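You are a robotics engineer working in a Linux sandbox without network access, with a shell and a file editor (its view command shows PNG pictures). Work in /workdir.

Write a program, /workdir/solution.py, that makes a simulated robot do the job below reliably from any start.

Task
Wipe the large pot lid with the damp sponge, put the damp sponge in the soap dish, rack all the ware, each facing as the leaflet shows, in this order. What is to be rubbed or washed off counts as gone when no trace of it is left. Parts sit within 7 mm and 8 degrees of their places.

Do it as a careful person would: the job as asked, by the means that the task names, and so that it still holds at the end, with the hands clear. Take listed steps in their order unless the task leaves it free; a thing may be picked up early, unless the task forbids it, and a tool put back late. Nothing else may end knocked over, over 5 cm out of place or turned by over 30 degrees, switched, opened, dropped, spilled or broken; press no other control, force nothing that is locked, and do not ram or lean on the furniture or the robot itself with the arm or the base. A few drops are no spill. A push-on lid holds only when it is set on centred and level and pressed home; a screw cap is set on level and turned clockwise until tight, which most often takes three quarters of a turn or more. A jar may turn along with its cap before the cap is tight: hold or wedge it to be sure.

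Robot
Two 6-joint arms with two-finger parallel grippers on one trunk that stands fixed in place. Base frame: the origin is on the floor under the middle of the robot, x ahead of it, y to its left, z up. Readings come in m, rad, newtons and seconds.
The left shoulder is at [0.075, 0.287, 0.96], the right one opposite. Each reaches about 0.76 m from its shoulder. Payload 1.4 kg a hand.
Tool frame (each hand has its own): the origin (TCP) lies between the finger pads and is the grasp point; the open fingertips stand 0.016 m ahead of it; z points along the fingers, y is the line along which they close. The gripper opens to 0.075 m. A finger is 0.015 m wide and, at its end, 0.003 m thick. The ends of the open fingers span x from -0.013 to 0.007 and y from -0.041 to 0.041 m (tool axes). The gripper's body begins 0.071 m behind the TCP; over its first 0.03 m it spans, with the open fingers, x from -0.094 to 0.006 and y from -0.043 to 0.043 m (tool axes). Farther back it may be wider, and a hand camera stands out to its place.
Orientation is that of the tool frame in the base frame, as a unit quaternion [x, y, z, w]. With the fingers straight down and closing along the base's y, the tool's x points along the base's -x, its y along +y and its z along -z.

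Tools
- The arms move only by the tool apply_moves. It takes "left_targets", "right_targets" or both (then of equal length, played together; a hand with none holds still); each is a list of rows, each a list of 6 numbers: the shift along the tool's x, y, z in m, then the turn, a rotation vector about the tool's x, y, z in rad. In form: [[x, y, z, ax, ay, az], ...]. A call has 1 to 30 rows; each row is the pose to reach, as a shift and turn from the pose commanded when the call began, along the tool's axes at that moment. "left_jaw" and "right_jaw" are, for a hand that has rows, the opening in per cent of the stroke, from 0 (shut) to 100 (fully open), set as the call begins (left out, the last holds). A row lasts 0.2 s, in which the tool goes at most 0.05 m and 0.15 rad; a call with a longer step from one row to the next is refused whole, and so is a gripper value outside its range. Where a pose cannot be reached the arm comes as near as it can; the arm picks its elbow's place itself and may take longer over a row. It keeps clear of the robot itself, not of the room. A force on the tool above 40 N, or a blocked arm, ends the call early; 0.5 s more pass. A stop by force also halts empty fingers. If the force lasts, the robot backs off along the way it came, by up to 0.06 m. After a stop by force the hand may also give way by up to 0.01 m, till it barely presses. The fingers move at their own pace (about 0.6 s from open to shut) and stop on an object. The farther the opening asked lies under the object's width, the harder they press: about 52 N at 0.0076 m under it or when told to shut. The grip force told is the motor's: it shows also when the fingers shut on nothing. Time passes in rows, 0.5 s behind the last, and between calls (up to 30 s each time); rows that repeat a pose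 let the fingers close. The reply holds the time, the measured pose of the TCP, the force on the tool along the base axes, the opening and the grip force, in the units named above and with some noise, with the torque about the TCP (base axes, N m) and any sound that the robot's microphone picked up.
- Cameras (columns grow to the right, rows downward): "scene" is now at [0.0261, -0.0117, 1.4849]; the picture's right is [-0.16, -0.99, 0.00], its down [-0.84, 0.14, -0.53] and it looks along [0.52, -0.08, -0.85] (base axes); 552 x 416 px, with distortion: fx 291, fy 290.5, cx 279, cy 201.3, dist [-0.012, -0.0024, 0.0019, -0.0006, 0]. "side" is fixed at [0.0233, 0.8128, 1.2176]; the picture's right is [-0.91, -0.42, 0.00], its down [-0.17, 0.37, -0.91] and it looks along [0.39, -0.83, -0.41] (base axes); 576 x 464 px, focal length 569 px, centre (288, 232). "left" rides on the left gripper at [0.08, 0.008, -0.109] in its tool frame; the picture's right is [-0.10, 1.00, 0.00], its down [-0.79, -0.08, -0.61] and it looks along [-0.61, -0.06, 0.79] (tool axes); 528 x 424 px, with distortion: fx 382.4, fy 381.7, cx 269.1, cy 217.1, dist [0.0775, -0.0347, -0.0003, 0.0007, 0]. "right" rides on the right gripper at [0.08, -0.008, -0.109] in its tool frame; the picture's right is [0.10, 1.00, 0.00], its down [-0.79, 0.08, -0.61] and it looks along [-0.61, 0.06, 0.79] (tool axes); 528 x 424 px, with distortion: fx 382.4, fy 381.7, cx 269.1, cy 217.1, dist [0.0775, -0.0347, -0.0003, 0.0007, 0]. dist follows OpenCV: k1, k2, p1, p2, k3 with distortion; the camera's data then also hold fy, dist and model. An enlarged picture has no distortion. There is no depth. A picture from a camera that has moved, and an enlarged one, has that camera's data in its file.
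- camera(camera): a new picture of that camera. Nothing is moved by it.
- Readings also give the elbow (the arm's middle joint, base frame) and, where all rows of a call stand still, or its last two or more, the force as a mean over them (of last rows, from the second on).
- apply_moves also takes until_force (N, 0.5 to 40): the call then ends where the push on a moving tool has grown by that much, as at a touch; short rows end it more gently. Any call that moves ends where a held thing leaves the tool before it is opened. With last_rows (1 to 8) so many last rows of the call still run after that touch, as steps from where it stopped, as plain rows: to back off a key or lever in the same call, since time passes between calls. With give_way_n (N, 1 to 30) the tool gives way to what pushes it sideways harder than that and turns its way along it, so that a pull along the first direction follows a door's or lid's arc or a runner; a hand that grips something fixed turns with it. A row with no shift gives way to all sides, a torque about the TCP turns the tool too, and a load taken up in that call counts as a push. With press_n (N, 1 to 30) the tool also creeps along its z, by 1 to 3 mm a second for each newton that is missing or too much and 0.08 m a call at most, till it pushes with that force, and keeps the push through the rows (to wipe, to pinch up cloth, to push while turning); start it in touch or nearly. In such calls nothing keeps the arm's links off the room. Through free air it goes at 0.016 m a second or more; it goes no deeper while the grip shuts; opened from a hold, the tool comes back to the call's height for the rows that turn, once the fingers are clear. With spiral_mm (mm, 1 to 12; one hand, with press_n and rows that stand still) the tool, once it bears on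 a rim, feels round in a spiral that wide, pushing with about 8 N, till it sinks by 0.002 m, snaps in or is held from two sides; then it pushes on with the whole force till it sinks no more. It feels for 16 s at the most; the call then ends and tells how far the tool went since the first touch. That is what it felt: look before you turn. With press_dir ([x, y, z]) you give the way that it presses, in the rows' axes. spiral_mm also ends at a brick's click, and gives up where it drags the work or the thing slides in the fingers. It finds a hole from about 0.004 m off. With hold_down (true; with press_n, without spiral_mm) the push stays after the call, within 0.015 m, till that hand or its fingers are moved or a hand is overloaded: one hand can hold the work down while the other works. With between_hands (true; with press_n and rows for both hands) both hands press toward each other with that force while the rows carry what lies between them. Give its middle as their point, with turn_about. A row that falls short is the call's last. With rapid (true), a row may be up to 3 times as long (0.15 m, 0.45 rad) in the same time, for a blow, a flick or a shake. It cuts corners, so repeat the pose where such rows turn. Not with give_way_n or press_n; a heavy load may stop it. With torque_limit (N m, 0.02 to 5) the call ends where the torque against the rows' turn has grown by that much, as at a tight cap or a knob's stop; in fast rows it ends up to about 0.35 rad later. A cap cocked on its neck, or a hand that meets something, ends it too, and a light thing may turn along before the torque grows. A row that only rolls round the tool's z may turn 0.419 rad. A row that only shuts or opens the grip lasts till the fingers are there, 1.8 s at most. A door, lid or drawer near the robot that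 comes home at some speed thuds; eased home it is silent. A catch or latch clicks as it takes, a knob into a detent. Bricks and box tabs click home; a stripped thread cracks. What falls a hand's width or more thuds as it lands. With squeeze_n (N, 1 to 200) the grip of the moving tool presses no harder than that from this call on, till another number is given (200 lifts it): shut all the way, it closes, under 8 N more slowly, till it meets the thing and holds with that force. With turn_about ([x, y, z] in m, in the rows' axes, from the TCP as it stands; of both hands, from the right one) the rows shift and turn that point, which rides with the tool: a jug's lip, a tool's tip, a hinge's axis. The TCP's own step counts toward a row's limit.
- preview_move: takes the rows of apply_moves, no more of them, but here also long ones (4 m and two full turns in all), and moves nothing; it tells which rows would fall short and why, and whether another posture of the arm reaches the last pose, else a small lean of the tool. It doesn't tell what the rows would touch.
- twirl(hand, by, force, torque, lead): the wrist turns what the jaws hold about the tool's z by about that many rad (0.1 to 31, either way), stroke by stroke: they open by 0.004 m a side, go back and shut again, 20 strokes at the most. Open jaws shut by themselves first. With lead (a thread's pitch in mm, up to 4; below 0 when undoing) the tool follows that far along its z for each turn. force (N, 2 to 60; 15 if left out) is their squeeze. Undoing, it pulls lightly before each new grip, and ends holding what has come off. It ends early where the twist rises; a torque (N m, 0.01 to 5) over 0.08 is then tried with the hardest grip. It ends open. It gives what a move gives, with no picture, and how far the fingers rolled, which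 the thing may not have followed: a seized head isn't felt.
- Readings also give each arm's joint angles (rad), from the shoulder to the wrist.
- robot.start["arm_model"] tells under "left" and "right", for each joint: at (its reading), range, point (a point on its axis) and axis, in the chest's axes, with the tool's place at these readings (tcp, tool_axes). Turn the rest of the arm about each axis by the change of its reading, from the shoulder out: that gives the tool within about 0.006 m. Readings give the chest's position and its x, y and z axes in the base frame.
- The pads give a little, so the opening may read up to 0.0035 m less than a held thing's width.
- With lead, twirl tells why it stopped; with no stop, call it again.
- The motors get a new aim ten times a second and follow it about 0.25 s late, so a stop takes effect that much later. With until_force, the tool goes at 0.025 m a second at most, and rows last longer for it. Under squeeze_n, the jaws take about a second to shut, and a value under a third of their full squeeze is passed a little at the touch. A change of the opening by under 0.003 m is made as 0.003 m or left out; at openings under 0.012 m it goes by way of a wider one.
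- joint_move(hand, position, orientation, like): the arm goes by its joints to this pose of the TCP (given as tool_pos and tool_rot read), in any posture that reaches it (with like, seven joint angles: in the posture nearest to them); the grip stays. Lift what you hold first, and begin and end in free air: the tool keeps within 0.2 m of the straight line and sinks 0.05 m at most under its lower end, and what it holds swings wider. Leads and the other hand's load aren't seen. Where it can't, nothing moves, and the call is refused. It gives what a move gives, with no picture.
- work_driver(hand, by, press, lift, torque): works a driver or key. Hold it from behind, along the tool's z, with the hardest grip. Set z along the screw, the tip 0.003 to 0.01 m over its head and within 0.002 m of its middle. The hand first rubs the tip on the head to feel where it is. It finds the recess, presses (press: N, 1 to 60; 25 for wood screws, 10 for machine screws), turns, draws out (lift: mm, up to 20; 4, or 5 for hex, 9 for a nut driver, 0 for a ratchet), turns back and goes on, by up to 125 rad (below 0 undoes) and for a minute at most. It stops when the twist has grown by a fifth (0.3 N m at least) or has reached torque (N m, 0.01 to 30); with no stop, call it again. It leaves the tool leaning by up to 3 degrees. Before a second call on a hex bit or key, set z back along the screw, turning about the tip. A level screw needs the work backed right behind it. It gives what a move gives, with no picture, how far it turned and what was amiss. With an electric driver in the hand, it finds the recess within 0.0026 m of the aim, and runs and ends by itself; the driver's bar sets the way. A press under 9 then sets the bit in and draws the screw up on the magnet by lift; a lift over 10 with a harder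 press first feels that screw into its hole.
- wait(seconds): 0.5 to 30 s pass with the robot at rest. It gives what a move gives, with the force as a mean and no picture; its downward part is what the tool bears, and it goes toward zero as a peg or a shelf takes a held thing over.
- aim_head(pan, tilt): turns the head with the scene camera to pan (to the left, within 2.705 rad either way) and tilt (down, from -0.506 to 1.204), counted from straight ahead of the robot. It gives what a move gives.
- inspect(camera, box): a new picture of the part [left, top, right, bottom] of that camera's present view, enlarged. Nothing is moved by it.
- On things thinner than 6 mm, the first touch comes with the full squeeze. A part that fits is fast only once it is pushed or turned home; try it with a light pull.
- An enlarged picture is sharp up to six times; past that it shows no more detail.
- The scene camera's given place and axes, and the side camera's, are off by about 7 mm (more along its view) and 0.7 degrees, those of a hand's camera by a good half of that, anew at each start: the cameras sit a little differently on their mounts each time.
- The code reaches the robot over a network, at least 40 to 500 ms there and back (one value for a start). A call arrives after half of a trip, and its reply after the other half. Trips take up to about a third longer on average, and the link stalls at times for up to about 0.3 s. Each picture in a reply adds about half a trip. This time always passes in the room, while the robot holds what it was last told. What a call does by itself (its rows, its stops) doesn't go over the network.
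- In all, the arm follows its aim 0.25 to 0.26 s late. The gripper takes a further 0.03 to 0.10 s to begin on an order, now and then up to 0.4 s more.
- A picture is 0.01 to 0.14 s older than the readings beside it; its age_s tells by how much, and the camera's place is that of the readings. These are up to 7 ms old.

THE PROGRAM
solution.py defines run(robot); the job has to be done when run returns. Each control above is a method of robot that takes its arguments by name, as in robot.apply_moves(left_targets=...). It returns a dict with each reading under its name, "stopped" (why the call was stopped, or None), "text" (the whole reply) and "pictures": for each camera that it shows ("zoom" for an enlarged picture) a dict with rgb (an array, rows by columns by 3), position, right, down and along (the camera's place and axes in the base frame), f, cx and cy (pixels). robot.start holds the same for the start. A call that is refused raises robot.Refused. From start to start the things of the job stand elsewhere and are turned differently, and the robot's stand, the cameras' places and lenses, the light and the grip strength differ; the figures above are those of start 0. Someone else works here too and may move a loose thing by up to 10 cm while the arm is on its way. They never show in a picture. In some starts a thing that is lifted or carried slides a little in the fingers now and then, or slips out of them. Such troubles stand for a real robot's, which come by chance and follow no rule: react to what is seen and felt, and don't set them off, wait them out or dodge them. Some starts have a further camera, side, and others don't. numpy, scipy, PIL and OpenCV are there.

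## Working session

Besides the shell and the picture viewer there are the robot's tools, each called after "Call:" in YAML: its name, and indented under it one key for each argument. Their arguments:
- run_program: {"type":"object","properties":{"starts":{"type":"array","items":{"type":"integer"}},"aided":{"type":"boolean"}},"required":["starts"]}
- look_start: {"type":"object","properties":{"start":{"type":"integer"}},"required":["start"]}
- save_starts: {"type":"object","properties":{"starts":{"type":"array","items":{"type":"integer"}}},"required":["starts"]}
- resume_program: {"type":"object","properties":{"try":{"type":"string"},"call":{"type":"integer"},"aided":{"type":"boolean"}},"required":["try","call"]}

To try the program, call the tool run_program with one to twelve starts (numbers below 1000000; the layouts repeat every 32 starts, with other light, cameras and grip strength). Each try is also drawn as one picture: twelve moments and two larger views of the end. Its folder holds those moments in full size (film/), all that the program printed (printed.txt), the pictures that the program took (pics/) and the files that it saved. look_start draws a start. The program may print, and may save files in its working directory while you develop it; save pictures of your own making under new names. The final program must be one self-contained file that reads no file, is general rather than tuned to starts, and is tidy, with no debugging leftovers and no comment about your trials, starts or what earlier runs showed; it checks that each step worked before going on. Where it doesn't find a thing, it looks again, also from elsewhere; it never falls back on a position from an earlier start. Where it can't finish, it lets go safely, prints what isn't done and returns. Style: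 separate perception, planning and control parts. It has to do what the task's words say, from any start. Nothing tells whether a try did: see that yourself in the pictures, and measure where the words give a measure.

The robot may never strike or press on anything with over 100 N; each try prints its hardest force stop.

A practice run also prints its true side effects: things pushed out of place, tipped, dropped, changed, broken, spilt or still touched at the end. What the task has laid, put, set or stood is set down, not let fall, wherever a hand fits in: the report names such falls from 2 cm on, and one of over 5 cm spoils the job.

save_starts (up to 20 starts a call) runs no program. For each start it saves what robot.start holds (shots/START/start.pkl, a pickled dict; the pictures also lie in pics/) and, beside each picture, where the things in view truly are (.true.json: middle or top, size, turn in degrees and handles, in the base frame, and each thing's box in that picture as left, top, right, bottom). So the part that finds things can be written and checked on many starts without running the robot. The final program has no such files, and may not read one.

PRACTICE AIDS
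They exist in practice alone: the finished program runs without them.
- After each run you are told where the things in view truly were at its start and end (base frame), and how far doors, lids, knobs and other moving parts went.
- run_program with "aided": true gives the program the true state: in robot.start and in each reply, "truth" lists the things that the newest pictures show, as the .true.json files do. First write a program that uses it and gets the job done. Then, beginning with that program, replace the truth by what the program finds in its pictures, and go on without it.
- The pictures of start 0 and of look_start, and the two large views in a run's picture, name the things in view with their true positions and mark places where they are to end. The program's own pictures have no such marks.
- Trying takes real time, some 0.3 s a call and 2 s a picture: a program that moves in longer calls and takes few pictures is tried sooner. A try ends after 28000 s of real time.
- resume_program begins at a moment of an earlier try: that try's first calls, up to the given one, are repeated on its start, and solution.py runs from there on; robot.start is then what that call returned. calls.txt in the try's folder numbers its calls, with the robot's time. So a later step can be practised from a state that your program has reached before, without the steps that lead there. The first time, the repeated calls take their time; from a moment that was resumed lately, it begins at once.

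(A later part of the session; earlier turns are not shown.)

```bash
cd /workdir && cat src/85_steps.py
```

```text
# ======================================================================================
# Control: taking things and putting them down
# ======================================================================================

LOOSE_GRIP, WRIST_PLAY = 5.0, 0.06


class Handler(Workplace):
    """Takes things and sets them down, and checks each of these steps."""

    def look_closely(self, hand, thing, reach):
        """Update a lying thing's pose from the hand's camera, unless too little of it shows."""
        view = self.arms[hand].look()
        carried_ = {arm.held: Thing(arm.held.kind, arm.at @ arm.in_hand) for arm in self.arms.values() if arm.held}
        for other in (carried_.get(other, other) for other in self.site.things if other is not thing):
            if view.project(other.at[:3, 3])[1] < view.project(thing.at[:3, 3])[1]:
                view.hide(other.parts)
        if view.shows(thing.parts) > 0.1:
            at = sight_lying(view, thing, reach)
            if at is None:
                self.refuted.append(thing.at)
                raise Trouble(f"the {thing.kind.name} is not where it was")
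            thing.at = at

    def check_grip(self, hand):
        arm = self.arms[hand]
        least, most = HANDLING[arm.held.kind].widths
        if not least < arm.opening < most:
            name, arm.held = arm.held.kind.name, None
            raise Trouble(f"the {name} is not in the fingers")
        if arm.held.kind is PLATE:
            arm.in_hand = plate_in_fingers(arm.in_hand, arm.opening)

    def shut_on(self, move):
        """Shut the fingers gently, then firmly; tells whether they have a good bite of the thing."""
        arm, handling = self.arms[move.hand], HANDLING[move.thing.kind]
        arm.settle()
        arm.grip(0.0, min(handling.squeeze, 15.0))
        TRACE("shut", arm, move.thing)
        if not max(handling.bite, handling.widths[0]) < arm.opening < handling.widths[1]:
            arm.grip(handling.jaw)
            return False
        arm.held, arm.in_hand = move.thing, inverse(move.hold if move.thing.kind is PLATE else move.grasp)
        if move.thing.kind is not PLATE and handling.squeeze > 15.0:
            arm.grip(0.0, handling.squeeze)
        return True

    def grasp(self, move, depth=0.0):
        """Close in on a thing, looking at it twice on the way, and shut the fingers on it; failing that, a little deeper."""
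        hand, thing, arm = move.hand, move.thing, self.arms[move.hand]
        self.go(hand, ways_to_take(thing.at @ move.grasp)[0], HANDLING[thing.kind].jaw)
        self.look_closely(hand, thing, 0.02)
        for deeper in (0.0, 0.002, 0.004):
            arm.follow(ways_to_take(thing.at @ move.grasp)[2 if deeper else 1:3], 0.1)
            arm.settle(0.0015)
            self.look_closely(hand, thing, 0.014 if deeper else 0.009)
            entry, grasp = ways_to_take(thing.at @ move.grasp)[3:5]
            arm.follow([entry])
            arm.settle(0.002)
            if arm.feel(nudged(grasp, gap(grasp, entry) * (depth + deeper) / ENTRY_BACK)) > 0.013:
                break
            if self.shut_on(move):
                return
        raise Trouble(f"the fingers do not get round the {thing.kind.name}")

    def take(self, move):
        """Grasp and lift a thing.  A plate that does not line up with the fingers is put back and taken less deep."""
        arm, thing = self.arms[move.hand], move.thing
        for depth in (0.0, -0.0015, -0.003):
            if arm.held:
                self.put(move.hand, Seat(PLATE, thing.at, any_way_round=False))
            self.site.mishaps.append(thing.at @ move.grasp)
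            self.grasp(move, depth)
            self.site.mishaps.pop()
            arm.follow([ways_to_take(thing.at @ move.grasp)[-1]], 0.05)
            arm.grip(0.0, HANDLING[thing.kind].squeeze)
            TRACE("lifted", arm, thing)
            self.check_grip(move.hand)
            if thing.kind is not PLATE or thing.astray or arm.opening < 0.003:
                return

    def look_at_held(self, hand):
        """Update a held thing's pose in the hand; gives the picture of the hand's camera."""
        arm = self.arms[hand]
        self.check_grip(hand)
        view = arm.look()
        if arm.held.kind is not SPONGE:
            views = [view, self.around((arm.at @ arm.in_hand)[:3, 3])]
            seen = sight_held([view.seen_from(arm.at) for view in views], arm.held.kind, arm.in_hand, arm.opening)
            arm.in_hand = arm.in_hand if seen is None else seen
        return view

    def swivel(self, hand, angle):
        """Stand the held lid on its edge and, holding it loosely, turn the hand about its knob, till it is seen to have turned so far."""
        arm, lid = self.arms[hand], self.arms[hand].held
        wanted = inverse(swivelled(inverse(arm.in_hand), angle))
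        for _ in range(3):
            merit, way = way_to_swivel(self.site, self.planner(hand), lid, inverse(arm.in_hand), angle + WRIST_PLAY * np.sign(angle))
            if merit == -np.inf:
                raise Trouble(f"there is no room to swivel the {lid.kind.name}")
            self.go(hand, way[0])
            arm.settle()
            self.check_grip(hand)
            if arm.feel(way[1]) > 0.012:
                raise Trouble(f"the {lid.kind.name} does not come down on the table")
            arm.grip(0.0, LOOSE_GRIP)
            TRACE("in", arm, lid, 0.0)
            arm.follow([way[2], way[3], way[3]], 0.04)
            arm.grip(0.0, BY_KNOB.squeeze)
            TRACE("in", arm, lid, 0.0)
            arm.in_hand = inverse(swivelled(inverse(arm.in_hand), 0.9 * angle))
            arm.follow([way[4], way[4]])
            self.look_at_held(hand)
            angle = gap(wanted, arm.in_hand)[4]
            TRACE("swivelled", arm, lid, angle)
            if abs(angle) < 0.08:
                return

    def way_to(self, hand, seat):
        (merit,), (way,) = ways_to_seat(self.planner(hand), seat, inverse(self.arms[hand].in_hand)[None])
        if merit == -np.inf:
            raise Trouble(f"there is no way to the place of the {seat.kind.name}")
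        return way

    def take_aim(self, hand, seat, way):
        """The way to a seat, corrected by a look at the held thing and at what is to bear it."""
        arm, was_in_hand, moved = self.arms[hand], self.arms[hand].in_hand, np.eye(4)
        view = self.look_at_held(hand)
        if seat.host:
            was = seat.host.at
            self.look_closely(hand, seat.host, 0.02)
            moved = seat.host.at @ inverse(was)
            seat.at = moved @ seat.at
        if seat.racked:
            for thing in self.site.things:
                view.hide(Thing(thing.kind, arm.at @ arm.in_hand).parts if thing is arm.held else thing.parts, margin=6)
            self.sight(hand, view, False)
        return moved @ way @ was_in_hand @ inverse(arm.in_hand)

    def lower(self, hand, seat, way):
        """Go down a way by feel; tells whether the held thing got to its end.  For the last step a plate is held loosely."""
        arm = self.arms[hand]
        arm.follow(way[:2])
        arm.settle()
        for T in way[2:-2]:
            left = arm.feel(T, 10.0)
            TRACE("in", arm, arm.held, left)
            self.check_grip(hand)
            if left > 0.012:
                return False
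        if seat.kind is PLATE:
            arm.grip(0.0, LOOSE_GRIP)
        left = arm.feel(way[-2], 10.0)
        TRACE("in", arm, arm.held, left)
        if seat.kind is not PLATE:
            self.check_grip(hand)
        return left < 0.012 and gap(arm.at, way[-2])[2] < 0.007 if seat.racked else left < (0.03 if seat.kind is PLATE else 0.012)

    def put(self, hand, seat):
        arm, thing = self.arms[hand], self.arms[hand].held
        for _ in range(4):
            way = self.way_to(hand, seat)
            self.go(hand, way[0])
            TRACE("hover", arm, thing)
            way = self.take_aim(hand, seat, way)
            planner = self.planner(hand)
            if planner.ease(way).min() < -0.1 or planner.room(way, hand_points(arm.opening)).min() < -0.002:
                continue
            if self.lower(hand, seat, way):
                thing.at, thing.seat = (seat.rest, seat) if seat.racked else (way[-2] @ arm.in_hand, None)
                if thing.kind is PLATE and not seat.racked:
                    thing.at = seat.at
                thing.astray = not seat.racked and toppled(thing.at)
                return self.let_go(hand, way[-1])
            self.site.mishaps.append(way[-2])
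            arm.grip(0.0, HANDLING[thing.kind].squeeze)
            arm.follow([shift(0.0, 0.0, way[0][2, 3] - arm.at[2, 3]) @ arm.at], 0.04)
        raise Trouble(f"the {thing.kind.name} does not go into its place")

    def let_go(self, hand, *way_out):
        arm, thing = self.arms[hand], self.arms[hand].held
        arm.grip(max(HANDLING[thing.kind].release, arm.opening + 0.007))
        arm.held = None
        arm.follow(way_out, 0.05)
        TRACE("out", arm, thing)

    def carry(self, move=None):
        if move is None:
            raise Trouble("a thing cannot be brought to its place")
        TRACE("move", move)
        self.park(*(hand for hand in HANDS if hand != move.hand))
        seat, was = move.seat, copy(move.thing)
        self.take(move)
        if angle := swivel_in(was.kind, move.hold):
            self.swivel(move.hand, angle)
        if seat.host and seat.host.kind is DISH and lies_in(was, seat.host):
            as_the_hand_sees = pose(None, gap(move.thing.at, was.at)[:3])
            seat.host.at, seat = as_the_hand_sees @ seat.host.at, replace(seat, at=as_the_hand_sees @ seat.at, host=None)
        self.put(move.hand, seat)

    def set_down(self, hand):
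        """Get rid of a held thing: on the nearest spot with room and reach to spare, or else on whatever lies under it."""
        arm, thing = self.arms[hand], self.arms[hand].held
        thing.at = arm.at @ arm.in_hand
        planner = self.planner(hand)
        seats = [Seat(thing.kind, spot @ spin(Z, turn))
                 for spot in self.site.free_spots(thing, 0.03) for turn in ([0.0] if thing.kind.round else degrees(0, 150, 30))]
        try:
            if angle := swivel_in(thing.kind, inverse(arm.in_hand)):
                self.swivel(hand, -angle)
            hold = inverse(arm.in_hand)[None]
            self.put(hand, next(seat for least in (2.5, 0.5) for seat in seats if ways_to_seat(planner, seat, hold)[0][0] > least))
        except (Trouble, StopIteration):
            if arm.held:
                lowest = min(part[:, 2].min() for part in Thing(thing.kind, arm.at @ arm.in_hand).parts)
                arm.follow([shift(0.0, 0.0, -lowest) @ arm.at], 0.025, until_force=8.0)
                self.let_go(hand, arm.at @ shift(0.0, 0.0, -0.05))

    def free_hands(self):
        """After trouble: empty both hands and get them clear of the things."""
        for hand in sorted(HANDS, key=lambda hand: not (self.arms[hand].held and self.arms[hand].held.kind is SPONGE)):
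            arm = self.arms[hand]
            if arm.held and not HANDLING[arm.held.kind].widths[0] < arm.opening:
                arm.held = None
            if not arm.held:
                arm.grip(max(arm.jaw, arm.opening + 0.012))
            if arm.at[2, 3] < 0.2:
                back = arm.at if arm.held else arm.at @ shift(0.0, 0.0, -0.03)
                arm.follow([back, shift(0.0, 0.0, 0.04) @ back], 0.05)
            if arm.held:
                self.set_down(hand)
            self.park(hand)
```

```bash
cd /workdir && cat src/30_things.py
```

```text
# ======================================================================================
# Perception: the things
# ======================================================================================

def inner_edges(view, kind, at, step):
    """The edges that show within a thing's outline; on a plate those of its wall, where that faces the camera."""
    points, normals = along_loops(view, kind.lines, at, step)
    camera = at[:3, 3]
    if kind is PLATE:
        wall = Z - points * [1.0, 1.0, 0.0] * 1.05 / norm(points[:, :2])[:, None]
        seen = np.sign(camera[2] - FLANGE_Z) * ((camera - points) * wall).sum(1) > 0.15 * norm(camera - points)
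    else:
        seen = (camera[2] > points[:, 2]) == (points[:, 2] > 0)
    return points[seen], normals[seen]


def thing_edges(kind, on_table=True, step=3.0):
    """The edge model of a kind of thing, for fit_pose.  On the table a plate's foot merges with its shadow."""
    def edges(view, at):
        found = [outline(view, kind.parts[:1] if kind is PLATE and on_table else kind.parts, at, step), inner_edges(view, kind, at, step)]
        if kind.tint == "black" and at[2, 3] > 0:
            found.append(outline(view, kind.parts[-1:], at, step / 2))
        points, normals = (np.vstack(column) for column in zip(*found))
        keep = ~view.looked_up(view.hidden, view.project(points, at)[0])
        return view.smooth, points[keep], normals[keep]
    return edges


def edge_scores(views, edges, at, shifts=np.zeros((1, 3))):
    """How well a model's edges match pictures (0 to 1) when its pose `at` is shifted by each of `shifts`."""
    sums, count = np.zeros(len(shifts)), 0
    for view in views:
        _, points, normals = edges(view, inverse(at) @ view.at)
        if len(points) >= 20:
            pick = np.linspace(0, len(points) - 1, min(len(points), 90)).astype(int)
            (nx, ny), points = normals[pick].T, carried(at, points[pick])
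            grain = np.vstack([view.sample(view.grain, view.project(points + shifts[k:k + 5000, None])[0])
                               for k in range(0, len(shifts), 5000)])
            sums, count = sums + grain[..., 0] @ (nx * nx - ny * ny) + grain[..., 1] @ (2 * nx * ny), count + len(pick)
    return sums / max(count, 1)


def tints(view):
    """Masks of the colours that things have, judged against the colour of the table."""
    tone = np.log(cv2.GaussianBlur(view.smooth, (0, 0), 1.5) + 5)
    warm = (tone[..., 0] - tone[..., 2] > 0.2) & (tone[..., 0] > np.percentile(tone[..., 0], 50))
    red, green, blue = (tone - np.median(tone[warm], axis=0)).transpose(2, 0, 1)
    masks = {"any": np.ones_like(warm), "black": np.maximum(red + 0.4, blue) < -0.6,
             "steel": (blue - red > 0.17) & (green - red < 0.35) & (green - red > -0.03),
             "green": (green - red > 0.4) & (green - blue > 0.0), "teal": (blue - red > 0.9) & (green - red > 0.55)}
    return masks | {"pink or green": masks["green"] | (red - green > 0.08) & (blue - green > 0.12)}


def sightings(view, kind, spots, tint=None):
    """The best matches (score, pose) of a kind of thing lying at one of these spots."""
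    if tint is not None:
        pixels = view.project(spots + kind.height * Z)[0]
        spots = spots[view.looked_up(tint, pixels) & view.inside(pixels)]
    cells, cell_of = np.unique(np.floor(spots / 0.06), axis=0, return_inverse=True)
    matches, edges = [], thing_edges(kind)
    for cell in range(len(cells)):
        here = spots[cell_of == cell]
        for yaw in [0.0] if kind.round else degrees(-90, 84, 6):
            scores = edge_scores([view], edges, pose(None, here.mean(0)) @ spin(Z, yaw), here - here.mean(0))
            matches.append((scores.max(), pose(None, here[scores.argmax()]) @ spin(Z, yaw)))
    found = []
    for score, at in sorted(matches, key=lambda match: -match[0]):
        if score > 0.2 and len(found) < 2 * kind.count + 2 and all(norm(at[:3, 3] - old[:3, 3]) > 0.015 for _, old in found):
            at = fit_pose([view], edges, at, at, (0.01, 0.01, 1e-4, 1e-3, 1e-3, 0.1), (3, 2, 2)).at
            found.append((edge_scores([view], edges, at)[0], at))
    return found


def best_fit(views, edges, expected, guesses, shifts, spread, least=0.35):
    """The pose of a model near one of the guesses, shifted by one of the shifts; or None.  The expected pose is favoured."""
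    off = np.hypot(0.05 * norm(gap(guesses, expected)[:, None, 3:]), norm(shifts))
    scores = np.array([edge_scores(views, edges, at, shifts) for at in guesses]) + 0.22 * np.exp(-0.5 * (off / 0.008) ** 2)
    guess, step = np.unravel_index(scores.argmax(), scores.shape)
    at = fit_pose(views, edges, pose(None, shifts[step]) @ guesses[guess], guesses[guess], spread, (4, 3, 2, 2)).at
    score = edge_scores(views, edges, at)[0]
    TRACE("fit", views, edges, expected, at, score)
    return at if score > least else None


def sight_lying(view, thing, reach):
    """A lying thing's pose from a close picture, if it is within `reach` of where it was; else None."""
    steps, rises = np.linspace(-1, 1, 49) * (reach + 0.01), np.arange(-0.008, 0.0081, 0.001 if thing.kind is PLATE else 0.004)
    guesses = thing.at @ spin(Z, np.zeros(1) if thing.kind.round else degrees(-12, 12, 3))
    spread = (0.005, 0.005, 0.004, 0.012, 0.012, 0.001 if thing.kind.round else 0.3)
    if thing.astray:
        guesses = (guesses[::2, None] @ pose(matrix(corners(degrees(-6, 6, 6), degrees(-6, 6, 6), (0.0,))))).reshape(-1, 4, 4)
        rises, spread, reach = np.arange(-0.012, 0.0121, 0.003), (0.008, 0.06), 1.6 * reach
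    at = best_fit([view], thing_edges(thing.kind), thing.at, guesses, corners(steps, steps, rises), spread)
    return at if at is not None and norm(at[:2, 3] - thing.at[:2, 3]) < reach else None


def plate_in_fingers(in_hand, opening, share=1.0):
    """A held plate's pose with its tilt made good: the wider the fingers stand, the less it has lined up with them."""
    tilt = np.radians(1.5 + share * 6000 * max(opening - 0.0023, 0.0)) + np.arcsin(in_hand[2, 2])
    return PINCH @ spin(X, -np.sign(in_hand[1, 2]) * tilt) @ inverse(PINCH) @ in_hand


def sight_held(views, kind, in_hand, opening):
    """The pose of a held thing in the tool frame, or None.  The views' poses are given in that frame; the hand's own is first."""
    edges, steps, pinch, give = thing_edges(kind, False), np.arange(-0.014, 0.0141, 0.001), PADS, 1.0
    if kind is PLATE:
        steps, pinch, give = steps[10:-10], PINCH, 0.03
        in_hand = max(plate_in_fingers(in_hand, opening, np.linspace(0.5, 1.4, 10)),
                      key=lambda at: edge_scores(views[:1], edges, at, np.outer(steps / 4, Y)).max())
    guesses = pinch @ spin(Y, degrees(-33, 33, 3) if kind in LIDS else degrees(-24, 24, 3)) @ inverse(pinch) @ in_hand
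    spread = (0.004, 0.001 * give, 0.004, 0.02 * give, 0.02, 0.01 * give)
    return best_fit(views, edges, in_hand, guesses, corners(steps, (0.0,), steps), spread)


def is_seated(view, seat, things, least=0.35):
    """Whether a picture shows a thing in this seat of the drainer, behind those that are racked before it."""
    view = view.without([part for thing in things if thing.seat and thing.at[0, 3] < seat.rest[0, 3] - 0.03 for part in thing.parts], 2)
    steps = np.arange(-0.008, 0.0081, 0.002)
    at = best_fit([view], thing_edges(seat.kind, False), seat.rest, seat.rest[None], corners(steps, steps, (-0.002, 0.0, 0.002)),
                  (0.004, 0.05), least)
    return (at is not None and norm(at[:3, 3] - seat.rest[:3, 3]) < 0.007
            and angle_between(at[:3, 2], seat.rest[:3, 2]) < np.radians(8))


def dome_pixels(view, lid, angles, radii):
    return view.project(carried(lid.at @ spin(Z, angles), np.c_[radii, 0 * radii, DOME_TOP - radii ** 2 / (2 * DOME_RADIUS)]))[0]


def yellowness(view, lid, angles, glare):
    """How much yellower the middle ring of the dome is than its borders, at these angles of the lid; NaN where unseen."""
    pixels = dome_pixels(view, lid, angles, np.ravel([[0.026, 0.028, 0.03], [0.045, 0.048, 0.051], [0.063, 0.065, 0.067]]))
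    colours = view.sample(view.smooth, pixels)
    seen = view.inside(pixels) & ~view.looked_up(view.hidden, pixels) & (colours.max(-1) < glare)
    tone = np.where(seen, np.log((colours[..., 0] + 10) / (colours[..., 2] + 10)), np.nan)
    return tone.reshape(-1, 3, 3).mean(2) @ [-0.5, 1.0, -0.5]


def find_stain(view, lid):
    """The angle of the stain's middle in the lid's frame, or None if no stain stands out."""
    angles = degrees(0, 357, 3)
    stained = np.nan_to_num(yellowness(view, lid, angles, 245)) > 0.08
    if stained.sum() < 15:
        return None
    middle = np.angle(np.exp(1j * angles[stained]).sum())
    offsets = np.angle(np.exp(1j * (angles[stained] - middle)))
    return middle + np.percentile(offsets[np.abs(offsets) < 1.9], (4, 96)).mean()


def is_clean(view, lid, tool):
    """Whether the dome shines, so that it mirrors the dark hand on its knob, and no yellow shows on the arc about the lid's x."""
    x, y, _ = -(inverse(lid.at) @ tool)[:3, 2]
    shades = view.sample(view.smooth, dome_pixels(view, lid, np.arctan2(y, x) + np.r_[0, degrees(90, 270, 5)], np.linspace(0.04, 0.06, 5)))
    tones = np.nan_to_num(yellowness(view, lid, degrees(-54, 54, 2), np.inf))
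    TRACE("clean", view, tones, np.median(shades[0]) / np.median(shades[1:]))
    return np.median(shades[0]) < 0.1 * np.median(shades[1:]) and np.median(tones) < 0.04


def find_things(view, drainer, known):
    """The things that lie on the table around the drainer, besides those that are known."""
    spots = drainer[:3, 3] + corners(np.arange(-0.4, 0.25, 0.0025), np.arange(-0.66, 0.66, 0.0025), (0.0,))
    spots = spots[DRAINER_SOLIDS[0].moved(drainer).distance(spots) > 0.02]
    colours = tints(view)
    matches = [(score - 0.15 * (kind is PLATE), Thing(kind, at)) for kind in set(missing_from(known))
               for score, at in sightings(view, kind, spots, colours[kind.tint]) if score > 0.48]
    things = list(known)
    for _, thing in sorted(matches, key=lambda match: -match[0]):
        if view.shows(thing.parts) > 0.55 and thing.kind in missing_from(things) and not any(overlap(thing, old) for old in things):
            things.append(thing)
    return things[len(known):]


def changes(view, before):
    """Where a picture differs from an earlier one of the same camera."""
    now, then = (np.log(cv2.GaussianBlur(v.smooth, (0, 0), 1.5) + 15) for v in (view, before))
    step = now - then - np.median((now - then)[::8, ::8], axis=(0, 1))
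    return cv2.blur(((np.abs(step).max(2) > 0.15) & (view.hidden == 0)).astype(np.float32), (41, 41)) > 0.2


class Relief:
    """How high the convex parts on the table reach, from place to place."""

    CELL, CORNER = 0.002, np.array([0.0, -1.0])

    def __init__(self, parts):
        self.heights = np.zeros((1000, 700), np.float32)
        for part in sorted(parts, key=lambda part: part[:, 2].max()):
            cv2.fillConvexPoly(self.heights, cv2.convexHull(self.cells(part)), float(part[:, 2].max()))
        self.heights = cv2.dilate(self.heights, np.ones((3, 3)))

    def cells(self, points):
        return np.round((points[..., :2] - self.CORNER) / self.CELL).astype(np.int32)

    def bearing(self, spot, underside):
        """The frame in which a thing with this underside (points, by the origin) would come to rest over a spot."""
        columns, rows = self.cells(spot + underside).T
        slopes = corners(np.arange(-0.6, 0.61, 0.04), np.arange(-0.6, 0.61, 0.04), (1.0,))
        rises = (self.heights[rows, columns] - slopes @ underside.T).max(1)
        best = np.argmin(rises + 0.001 * norm(slopes))
        return pose(matrix(np.cross(slopes[best], Z)), spot + rises[best] * Z)

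    def resting_poses(self, kind, spot):
        """The poses in which a fallen thing may lie over a spot."""
        disc = np.vstack([circle(r, 0.0, 40) for r in np.arange(kind.radius * (1.0 if kind.round else 0.7), 0.0, -0.006)])
        disc[:, 2] = np.clip(norm(disc) - 0.05, 0.0, 0.0125) * (kind is PLATE)
        stances = spin(Z, np.zeros(1) if kind.round else degrees(-90, 80, 10))
        if kind in CUPS:
            stances = np.concatenate([stances, [shift(0.0, 0.0, kind.height) @ spin(Y, np.pi)], on_side(kind, degrees(0, 350, 10))])
        return self.bearing(spot, disc) @ stances


def erase_edges(view, thing):
    """Wipe a known thing's edges from a picture's grain, so that they do not count for another."""
    at = inverse(thing.at) @ view.at
    for pixel in view.project(thing_edges(thing.kind)(view, at)[1], at)[0]:
        cv2.circle(view.grain, np.round(pixel).astype(int).tolist(), 3, (0.0, 0.0), -1)


def alike(A, B):
    """Whether two poses of a thing have much the same place and axis."""
    return norm((A - B) @ [0.0, 0.0, 0.1, 1.0]) < 0.012


def find_stray(view, before, kind, relief, spots, refuted):
    """The best match (score, pose) of a kind of thing that may lie in any way near one of the spots, and did not before.

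    Poses that a closer look has refuted count for less.
    """
    edges, steps, middle = thing_edges(kind), np.arange(-0.016, 0.0161, 0.002), [kind.height / 2 * Z]
    shifts, matches, changed = corners(steps, steps, (0.0,)), [], changes(view, before)
    for spot in spots[view.looked_up(cv2.dilate(changed.astype(np.uint8), np.ones((61, 61))), view.project(spots + 0.04 * Z)[0])]:
        for at in relief.resting_poses(kind, spot):
            if view.looked_up(changed, view.project(carried(at, middle))[0])[0]:
                scores = edge_scores([view], edges, at, shifts)
                matches.append((scores.max(), pose(None, shifts[scores.argmax()]) @ at))
    fitted = [fit_pose([view], edges, at, at, (0.01, 0.01, 0.002, 0.04, 0.04, 0.15), (6, 4, 3, 2, 2)).at
              for _, at in sorted(matches, key=lambda match: -match[0])[:25]]
    matches = [(edge_scores([view], edges, at)[0] - 0.08 * sum(alike(at, old) for old in refuted), at)
               for at in fitted if view.shows(Thing(kind, at).parts) > 0.55]
    return max(((score, at) for score, at in matches if score > edge_scores([before], edges, at)[0] + 0.2),
               key=lambda match: match[0], default=(0.0, None))


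def overlap(a, b):
    """Whether two things cannot both be there; the sponge may lie on anything."""
    reach = sum(thing.kind.radius * (1.0 if thing.kind.round else 0.55) for thing in (a, b))
    return not (a.seat or b.seat or SPONGE in (a.kind, b.kind)) and norm(a.at[:2, 3] - b.at[:2, 3]) < 0.7 * reach


def table_front(view, drainer):
    """The x of the table's front edge, from a whole scene picture."""
    xs = drainer[0, 3] - np.arange(0.16, 0.48, 0.002)
    grid = np.stack(np.meshgrid(xs, drainer[1, 3] + np.arange(-0.5, 0.5, 0.01), [0.0], indexing="ij"), -1)[:, :, 0]
    red = np.percentile(view.sample(view.smooth, view.project(grid)[0])[..., 0], 70, axis=1)
    return xs[np.argmax(np.append(red[:-1], 0.0) < 0.7 * np.median(red[:50]))] + 0.01
```

```bash
cd /workdir && cat src/80_workplace.py src/90_job.py
```

```text
# ======================================================================================
# Control: moving among the things, and keeping track of them
# ======================================================================================

TABLE_HEIGHT = 0.742
PARKED = {"left": tool_pose((0.2, 0.55, 0.24), 1.0), "right": tool_pose((0.17, -0.58, 0.24), -1.1)}


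class Workplace:
    """Keeps the site up to date and brings the arms to poses in it."""

    def __init__(self, robot):
        self.robot, self.scene = robot, None
        self.lost = []  # the kind of each thing that has been looked for in vain
        self.orderly = None  # the last view from above in which nothing was seen astray
        self.refuted = []  # poses at which a hand's camera has not found what seemed to lie there
        self.arms = {hand: Arm(robot, hand, shift(0.0, 0.0, -TABLE_HEIGHT)) for hand in HANDS}
        self.site = Site({hand: arm.calibration for hand, arm in self.arms.items()})

    # ----- moves

    def planner(self, hand):
        """A planner that also knows the other arm as it stands, and what that holds."""
        other = self.arms[HANDS[1 - HANDS.index(hand)]]
        planner = self.site.planner(hand, [arm.held for arm in self.arms.values()],
                                    [Thing(other.held.kind, other.at @ other.in_hand)] if other.held else [])
        planner.solids += arm_solids(other.calibration, other.q, other.opening)
        return planner

    def go(self, hand, T, jaw=None):
        """Travel to a tool pose, clear of everything."""
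        arm, planner = self.arms[hand], self.planner(hand)
        body = hand_points(arm.opening if arm.held else max(arm.opening, jaw or 0.0))
        if arm.held:
            body = np.vstack([body] + [carried(arm.in_hand, solid.hull()) for solid in arm.held.kind.solids])
        arm.anchor()
        if planner.ease(T) < -0.1 or planner.room(T, body) < -0.004:
            raise Trouble(f"the {hand} hand cannot get there")
        arm.travel(planner.route(arm.aim, arm.calibration.joints(T)[0], body), jaw)

    def park(self, *hands):
        for hand in hands or sorted(HANDS, key=lambda hand: -self.arms[hand].at[2, 3]):
            if not self.arms[hand].held and norm(gap(self.arms[hand].at, PARKED[hand])[:3]) > 0.05:
                self.go(hand, PARKED[hand])

    # ----- the scene camera

    def enlarged(self, box):
        view = View(self.robot.inspect(camera="scene", box=box)["pictures"]["zoom"])
        view.at = self.scene.at @ inverse(self.scene.told) @ view.told
        return view

    def overhead(self, area):
        """A sharp view of an area, joined from enlarged pictures of the scene camera."""
        return overhead_view([self.enlarged(box) for box in zoom_boxes(self.scene, area, 4)], area)

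    def around(self, point):
        """An enlarged picture of the scene camera about a point, with the arms masked out."""
        view = self.enlarged(zoom_boxes(self.scene, point + circle(0.07), 4)[0])
        for arm in self.arms.values():
            view.hide([solid.hull() for solid in arm_solids(arm.calibration, arm.q, arm.opening)])
        return view

    def find_drainer(self):
        """Fix the world frame on the drainer."""
        self.scene = View(self.robot.camera(camera="scene")["pictures"]["scene"])
        site, found = self.site, locate_drainer(self.scene)
        if found is None:
            raise Trouble("the drainer is not in sight")
        level = shift(0.0, 0.0, -found[2, 3])
        self.scene.at = level @ self.scene.told
        view = self.overhead(carried(level @ found, corners((-0.16, 0.16), (-0.24, 0.24), (0.0, 0.07))))
        upright = shift(*found[:2, 3], 0.0) @ spin(Z, heading(found))
        fit = fit_pose([view], drainer_edges, inverse(level @ found) @ view.at, inverse(upright) @ view.at,
                       (0.02, 0.015), (6, 4, 3, 2, 2, 2), True)
        found = inverse(level) @ view.at @ inverse(fit.at)
        site.drainer = shift(*found[:2, 3], 0.0) @ spin(Z, heading(found))
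        self.scene.at = site.drainer @ inverse(found) @ self.scene.told
        site.home, site.front, site.seats = site.drainer, table_front(self.scene, site.drainer), seats_in(site.drainer)
        for arm in self.arms.values():
            arm.calibration.base = shift(0.0, 0.0, -found[2, 3])

    def search(self, view):
        """Add the missing things that a picture shows.

        The large lid's x is turned to its stain.  In the dish the sponge lies higher, and its foot is lost in shade.
        """
        site, view = self.site, view.without(self.site.racked_parts(), 1)
        for thing in find_things(view, site.drainer, site.things):
            site.things.append(thing)
            if thing.kind is LARGE_LID:
                stain = find_stain(view, thing)
                thing.at, site.stain_seen = thing.at @ spin(Z, stain or 0.0), stain is not None
        if site.sponge_is_in_dish():
            place = site.the(SPONGE).at[:3, 3]
            place[:] = *view.on_level(view.project(place)[0], DISH.height / 2)[:2], DISH_FLOOR

    def look_around(self):
        """Search the table from above with the hands' cameras until nothing is missing."""
        for hand in HANDS:
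            for x, y in ((0.05, 0.42), (-0.2, 0.45), (-0.24, 0.15)):
                planner = self.planner(hand)
                tools = viewpoints(planner, [self.site.middle + [x, -SIDE[hand] * y, 0.0]], 0.045)
                if len(tools) and missing_from(self.site.things):
                    self.go(hand, loftiest(planner, tools), STROKE)
                    view = self.arms[hand].look()
                    self.search(view)
                    TRACE("survey", view, True)
            self.park(hand)

    def search_strays(self, view, expected):
        """Look, where the table has changed, for fallen things: those newly missing, or found far from where they were expected."""
        site = self.site
        spots = site.middle + corners(np.arange(-0.38, 0.26, 0.025), np.arange(-0.66, 0.66, 0.025), (0.0,))
        moved = [thing for thing in site.things
                 if not thing.seat and not any(old.kind is thing.kind and not old.astray and alike(old.at, thing.at) for old in expected)]
        missing = missing_from(site.things + [Thing(kind, None) for kind in self.lost])
        for kind, found in [(thing.kind, thing) for thing in moved] + [(kind, None) for kind in missing]:
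            others = [thing for thing in site.things if thing is not found]
            relief = Relief([carried(site.drainer, part) for part in DRAINER_WHITE + DRAINER_DARK]
                            + [solid.hull() for thing in others for solid in thing.solids])
            bare = view.without([part for thing in others if thing.kind in (kind, *CUPS) for part in thing.parts], 3)
            for thing in others:
                erase_edges(bare, thing)
            score, at = find_stray(bare, self.orderly, kind, relief, spots, self.refuted)
            TRACE("stray", bare, kind, None, score, at, found)
            if score > (edge_scores([bare], thing_edges(kind), found.at)[0] + 0.05 if found else 0.45):
                site.things = others + [Thing(kind, at, astray=at[2, 2] < 0.997 or at[2, 3] > 0.004)]

    def survey(self, just_racked=None):
        """Find anew the drainer and all that is not in it, and see whether the thing just racked is in its seat."""
        self.park()
        site, expected = self.site, self.site.things
        view = self.overhead(site.middle + corners((-0.42, 0.26), (-0.7, 0.7), (0.0, 0.09)))
        site.move_drainer(sight_drainer_from_above(view, site.drainer, site.racked_parts()))
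        doubtful = just_racked if just_racked and not is_seated(view, just_racked.seat, site.things) else None
        site.things = [thing for thing in site.things if thing.seat and thing is not doubtful]
        self.search(view)
        for seat in site.open_seats():
            if seat.kind in missing_from(site.things) and self.orderly and is_seated(view, seat, site.things, 0.55):
                site.things.append(Thing(seat.kind, seat.rest, seat))
        if self.orderly:
            self.search_strays(view.without(site.racked_parts(), 1), expected)
        TRACE("survey", view, not doubtful)
        if not any(thing.astray for thing in site.things):
            self.orderly = view
        if all(arm.calibration.mount_fit for arm in self.arms.values()):
            if missing_from(site.things) not in ([], self.lost):
                self.look_around()
            if doubtful and doubtful.kind in missing_from(site.things):
                site.things.append(replace(doubtful, askew=True))
            self.lost = missing_from(site.things)

    # ----- the hands' cameras

    def sight(self, hand, view, search):
        """Improve an arm's calibration by a picture that shows the drainer."""
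        arm, expected = self.arms[hand], inverse(self.site.drainer) @ view.at
        fit = sight_drainer(view, expected, search and len(arm.calibration.sightings) < 2) or search and sight_drainer(view, expected, True)
        TRACE("sighted", arm, view, fit)
        if fit:
            arm.calibration.add(arm.q, fit, self.site.drainer)

    def calibrate(self, hand):
        arm, views, visited = self.arms[hand], [], []
        while len(arm.calibration.sightings) < 7 or not arm.calibration.mount_fit:
            if len(views) > 16:
                raise Trouble(f"the {hand} camera does not make out the drainer")
            self.go(hand, looking_pose(self.planner(hand), self.site.drainer, visited), STROKE)
            visited.append(arm.q)
            views.append(arm.look())
            self.sight(hand, views[-1], True)
            if len(views) > 3 and not arm.calibration.mount_fit:
                arm.calibration.mount_fit = sight_fingers(views, arm.opening, arm.calibration.nominal_mount)
                arm.calibration.solve()
        self.park(hand)


# ======================================================================================
# The job
# ======================================================================================

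class Wiping:
    """One hand holds the large lid by its knob and turns it, the other rubs it with the sponge."""

    def __init__(self, handler, plan):
        self.handler, self.plan, self.swing = handler, plan, 0.0
        self.wiper, self.holder = handler.arms[plan.wiper], handler.arms[plan.holder]
        self.lid, self.sponge = handler.site.the(LARGE_LID), handler.site.the(SPONGE)
        plan.at = shift(*self.lid.at[:2, 3], 0.0) @ spin(Z, heading(plan.at))

    def knob_move(self):
        grasp = spin(Z, heading(self.plan.at) + self.swing - heading(self.lid.at)) @ self.plan.knob_grasp
        return Move(0.0, self.plan.holder, self.lid, grasp, grasp)

    def take_up(self):
        """Take the sponge, by way of a rest on the lid if it cannot be taken in the right hold where it lies; then the knob."""
        handler, site, plan = self.handler, self.handler.site, self.plan
        move = grip_for_wiping(site, self.sponge, plan)
        if move is None or move.merit < GOOD:
            handler.carry(*plan_moves(site, [self.sponge], seat_on_dome(self.lid, heading(plan.at)))[:1])
            handler.park(plan.holder)
            move = grip_for_wiping(site, self.sponge, plan)
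        if move is None:
            raise Trouble("the sponge is not yet where the wiping hand can take it")
        handler.take(move)
        self.wiper.in_hand = inverse(plan.hold)
        handler.go(plan.wiper, plan.aside(0.12))
        handler.grasp(self.knob_move())

    def swing_to(self, angle):
        self.holder.follow(self.plan.on_knob(np.linspace(self.swing, angle, 5)[1:]), 0.1)
        self.holder.settle(0.002)
        self.swing = angle

    def turn_lid(self, facing):
        """Turn the lid, stroke by stroke, until this angle of it faces the wiping hand."""
        left = np.angle(np.exp(1j * (heading(self.plan.at) - facing - heading(self.lid.at))))
        while abs(left) > 0.04:
            stroke = np.clip(self.swing + left, -WIPE_SWING, WIPE_SWING) - self.swing
            if abs(stroke) > 0.04:
                self.swing_to(self.swing + stroke)
                left, self.lid.at = left - stroke, self.plan.at @ spin(Z, heading(self.lid.at) + stroke - heading(self.plan.at))
            else:
                self.holder.grip(BY_KNOB.release)
                self.holder.held = None
                self.swing_to(-self.swing)
                self.handler.look_closely(self.plan.holder, self.lid, 0.02)
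                self.holder.follow([self.lid.at @ self.knob_move().grasp])
                if not self.handler.shut_on(self.knob_move()):
                    raise Trouble("the knob is not in the fingers")
        self.handler.check_grip(self.plan.holder)

    def rub(self, depth):
        plan = self.plan
        self.wiper.follow([plan.stroke(0.0, 0.025), plan.stroke(0.0, 0.004)], 0.15)
        there_and_back = WIPE_ARC * np.array([0.0] + 2 * [0.5, 1.0, 0.5, 0.0, -0.5, -1.0, -0.5, 0.0])
        rubbed = self.wiper.follow(plan.stroke(there_and_back, -depth), 0.11)
        TRACE("rubbed", self.wiper, self.sponge)
        self.wiper.follow([plan.stroke(0.0, 0.025)], 0.15)
        self.handler.check_grip(plan.wiper)
        if not rubbed:
            raise Trouble("the sponge was stopped on the lid")

    def clean(self):
        """Rub along the stain and beyond its ends; while any of it shows, all round the lid."""
        along, around = [(degrees(-45, 45, 45), 0.008), (degrees(-66, 66, 44), 0.011)], [(degrees(-160, 160, 40), 0.011)]
        for rounds in [along] * self.handler.site.stain_seen + [around]:
            for facings, depth in rounds:
                now = np.angle(np.exp(1j * (heading(self.plan.at) - heading(self.lid.at))))
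                for facing in facings if now < 0 else facings[::-1]:
                    self.turn_lid(facing)
                    self.rub(depth)
                self.wiper.follow([self.plan.aside(0.08)], 0.15)
                TRACE("seen", is_clean(self.holder.look(), self.lid, self.holder.at))
            if is_clean(self.holder.look(), self.lid, self.holder.at):
                return
        raise Trouble("the stain does not come off")

    def finish(self):
        self.handler.let_go(self.plan.holder, self.holder.at @ shift(0.0, 0.0, -0.06))
        self.handler.park(self.plan.holder)


class Job(Handler):
    def __init__(self, robot):
        super().__init__(robot)
        self.wiped = False
        self.troubles = (Trouble, robot.Refused, ValueError, cv2.error)  # the last two: a fit or search had nothing to work on

    def recover(self):
        """Empty the hands, get them clear and look again."""
        for _ in range(3):
            try:
                self.free_hands()
                return self.site.drainer is None or self.survey()
            except self.troubles as trouble:
                print(f"More trouble: {trouble}.")
                TRACE("trouble", trouble)
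        raise Trouble("the hands do not get clear")

    def attempt(self, step, tries):
        """Do a step; after trouble, recover and start it anew."""
        for _ in range(tries):
            try:
                step()
                return True
            except self.troubles as trouble:
                print(f"Trouble: {trouble}.")
                TRACE("trouble", trouble)
                self.recover()
        return False

    def get_ready(self):
        self.park()
        self.find_drainer()
        self.survey()
        for hand in HANDS:
            self.calibrate(hand)
        if missing_from(self.site.things):
            self.survey()

    def wipe_lid(self):
        site = self.site
        if site.the(LARGE_LID).astray:
            self.carry(*righting_moves(site, site.the(LARGE_LID)))
            self.survey()
        lid, sponge, plan = site.the(LARGE_LID), site.the(SPONGE), plan_wipe(site)
        TRACE("wipe", plan)
        if covers(plan.at, sponge):
            self.carry(move_aside(site, sponge, plan))
        if norm(gap(plan.at, lid.at)[:2]) > 0.001:
            self.carry(direct_move(site, lid, seat_on_table(LARGE_LID, plan.at)))
            self.survey()
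            if norm(gap(plan.at, site.the(LARGE_LID).at)[:2]) > 0.015:
                raise Trouble("the large lid is not where it was put")
        wiping = Wiping(self, plan)
        wiping.take_up()
        wiping.clean()
        self.wiped = True
        wiping.finish()
        seat = seat_in_dish(site.the(DISH))
        if ways_to_seat(self.planner(plan.wiper), seat, plan.hold[None])[0][0] < GOOD:
            seat = seat_on_dome(wiping.lid, heading(plan.at))
        self.put(plan.wiper, seat)
        if seat.host.kind is DISH:
            self.survey()

    def put_sponge_away(self):
        """Bring the sponge into the dish; there, set it nearer the middle if it is off."""
        site = self.site
        for _ in range(3):
            sponge, seat = site.the(SPONGE), seat_in_dish(site.the(DISH))
            if not site.sponge_is_in_dish():
                self.carry(*plan_moves(site, [sponge], seat)[:1])
            elif move := not is_centred(sponge, seat.host) and direct_move(site, sponge, seat):
                self.carry(move)
            else:
                return
            self.survey()
        if not site.sponge_is_in_dish():
            raise Trouble("the sponge is not in the soap dish")

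    def shove_drainer(self, shove):
        TRACE("pull", shove)
        way = way_to_shove(self.site, shove)
        if way is None:
            raise Trouble("no hand gets at the drainer to slide it")
        (hand, clear, ready, end), arm = way, self.arms[way[0]]
        self.go(hand, clear, 0.0)
        arm.settle()
        if got_there := arm.feel(ready) < 0.008:
            arm.drag(end)
            TRACE("drawn", arm)
            arm.follow([nudged(arm.at, 0.006 * gap(ready, end) / norm(gap(ready, end)))], 0.03)
        arm.follow([arm.at @ shift(0.0, 0.0, -0.06)], 0.04)
        if not got_there:
            raise Trouble("the fingers do not get at the drainer")

    def draw_drainer_near(self):
        """Where seats are at the edge of the arms' reach, make room for the drainer and slide it nearer."""
        for _ in range(10):
            pull = plan_pull(self.site)
            if pull is None:
                return
            if moves := next_moves(self.site, [thing for thing in self.site.things if thing.astray and thing.kind in WARE]):
                self.carry(moves[0])
            elif ware := in_the_way(self.site, pull):
                self.carry(move_clear_of(self.site, pull, ware[0]))
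            else:
                self.shove_drainer(pull)
            self.survey()
            TRACE("checkpoint", pull)

    def push_drainer_back(self):
        for _ in range(6):
            if self.site.drainer_is_displaced():
                self.shove_drainer(plan_push(self.site))
                self.survey()
                TRACE("checkpoint", None)

    def rack_one(self, move):
        self.carry(move)
        self.survey(move.thing if move.seat.racked else None)

    def rack_ware(self):
        self.attempt(self.draw_drainer_near, 6)
        tries = {(kind, astray): 6 if astray else 4 + 3 * kind.count for kind in WARE for astray in (False, True)}
        while moves := next_moves(self.site, [thing for kind in WARE for thing in self.site.loose(kind) if tries[kind, thing.astray]]):
            tries[moves[0].thing.kind, moves[0].thing.astray] -= 1
            self.attempt(lambda: self.rack_one(moves[0]), 1)
            TRACE("checkpoint", moves[0])
        self.attempt(self.push_drainer_back, 4)

    def left_undone(self):
        site = self.site
        return (["wiping the large lid"] * (not self.wiped) + ["putting the sponge in the soap dish"] * (not site.sponge_is_in_dish())
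                + [f"racking a {seat.kind.name}" for seat in site.open_seats()] + ["racking the ware"] * (not site.seats)
                + [f"seating a {thing.kind.name} properly" for thing in site.things if thing.askew]
                + ["pushing the drainer back"] * bool(site.drainer_is_displaced()))

    def do(self):
        if (self.attempt(self.get_ready, 3) and self.attempt(lambda: self.wiped or self.wipe_lid(), 8)
                and self.attempt(self.put_sponge_away, 4)):
            self.rack_ware()
            if not self.site.sponge_is_in_dish():
                self.attempt(self.put_sponge_away, 4)


def run(robot):
    job = Job(robot)
    try:
        job.do()
    except job.troubles as trouble:
        print(f"Giving up: {trouble}.")
    undone = job.left_undone()
    print(f"Not done: {'; '.join(undone)}." if undone else "The job is done.")
```

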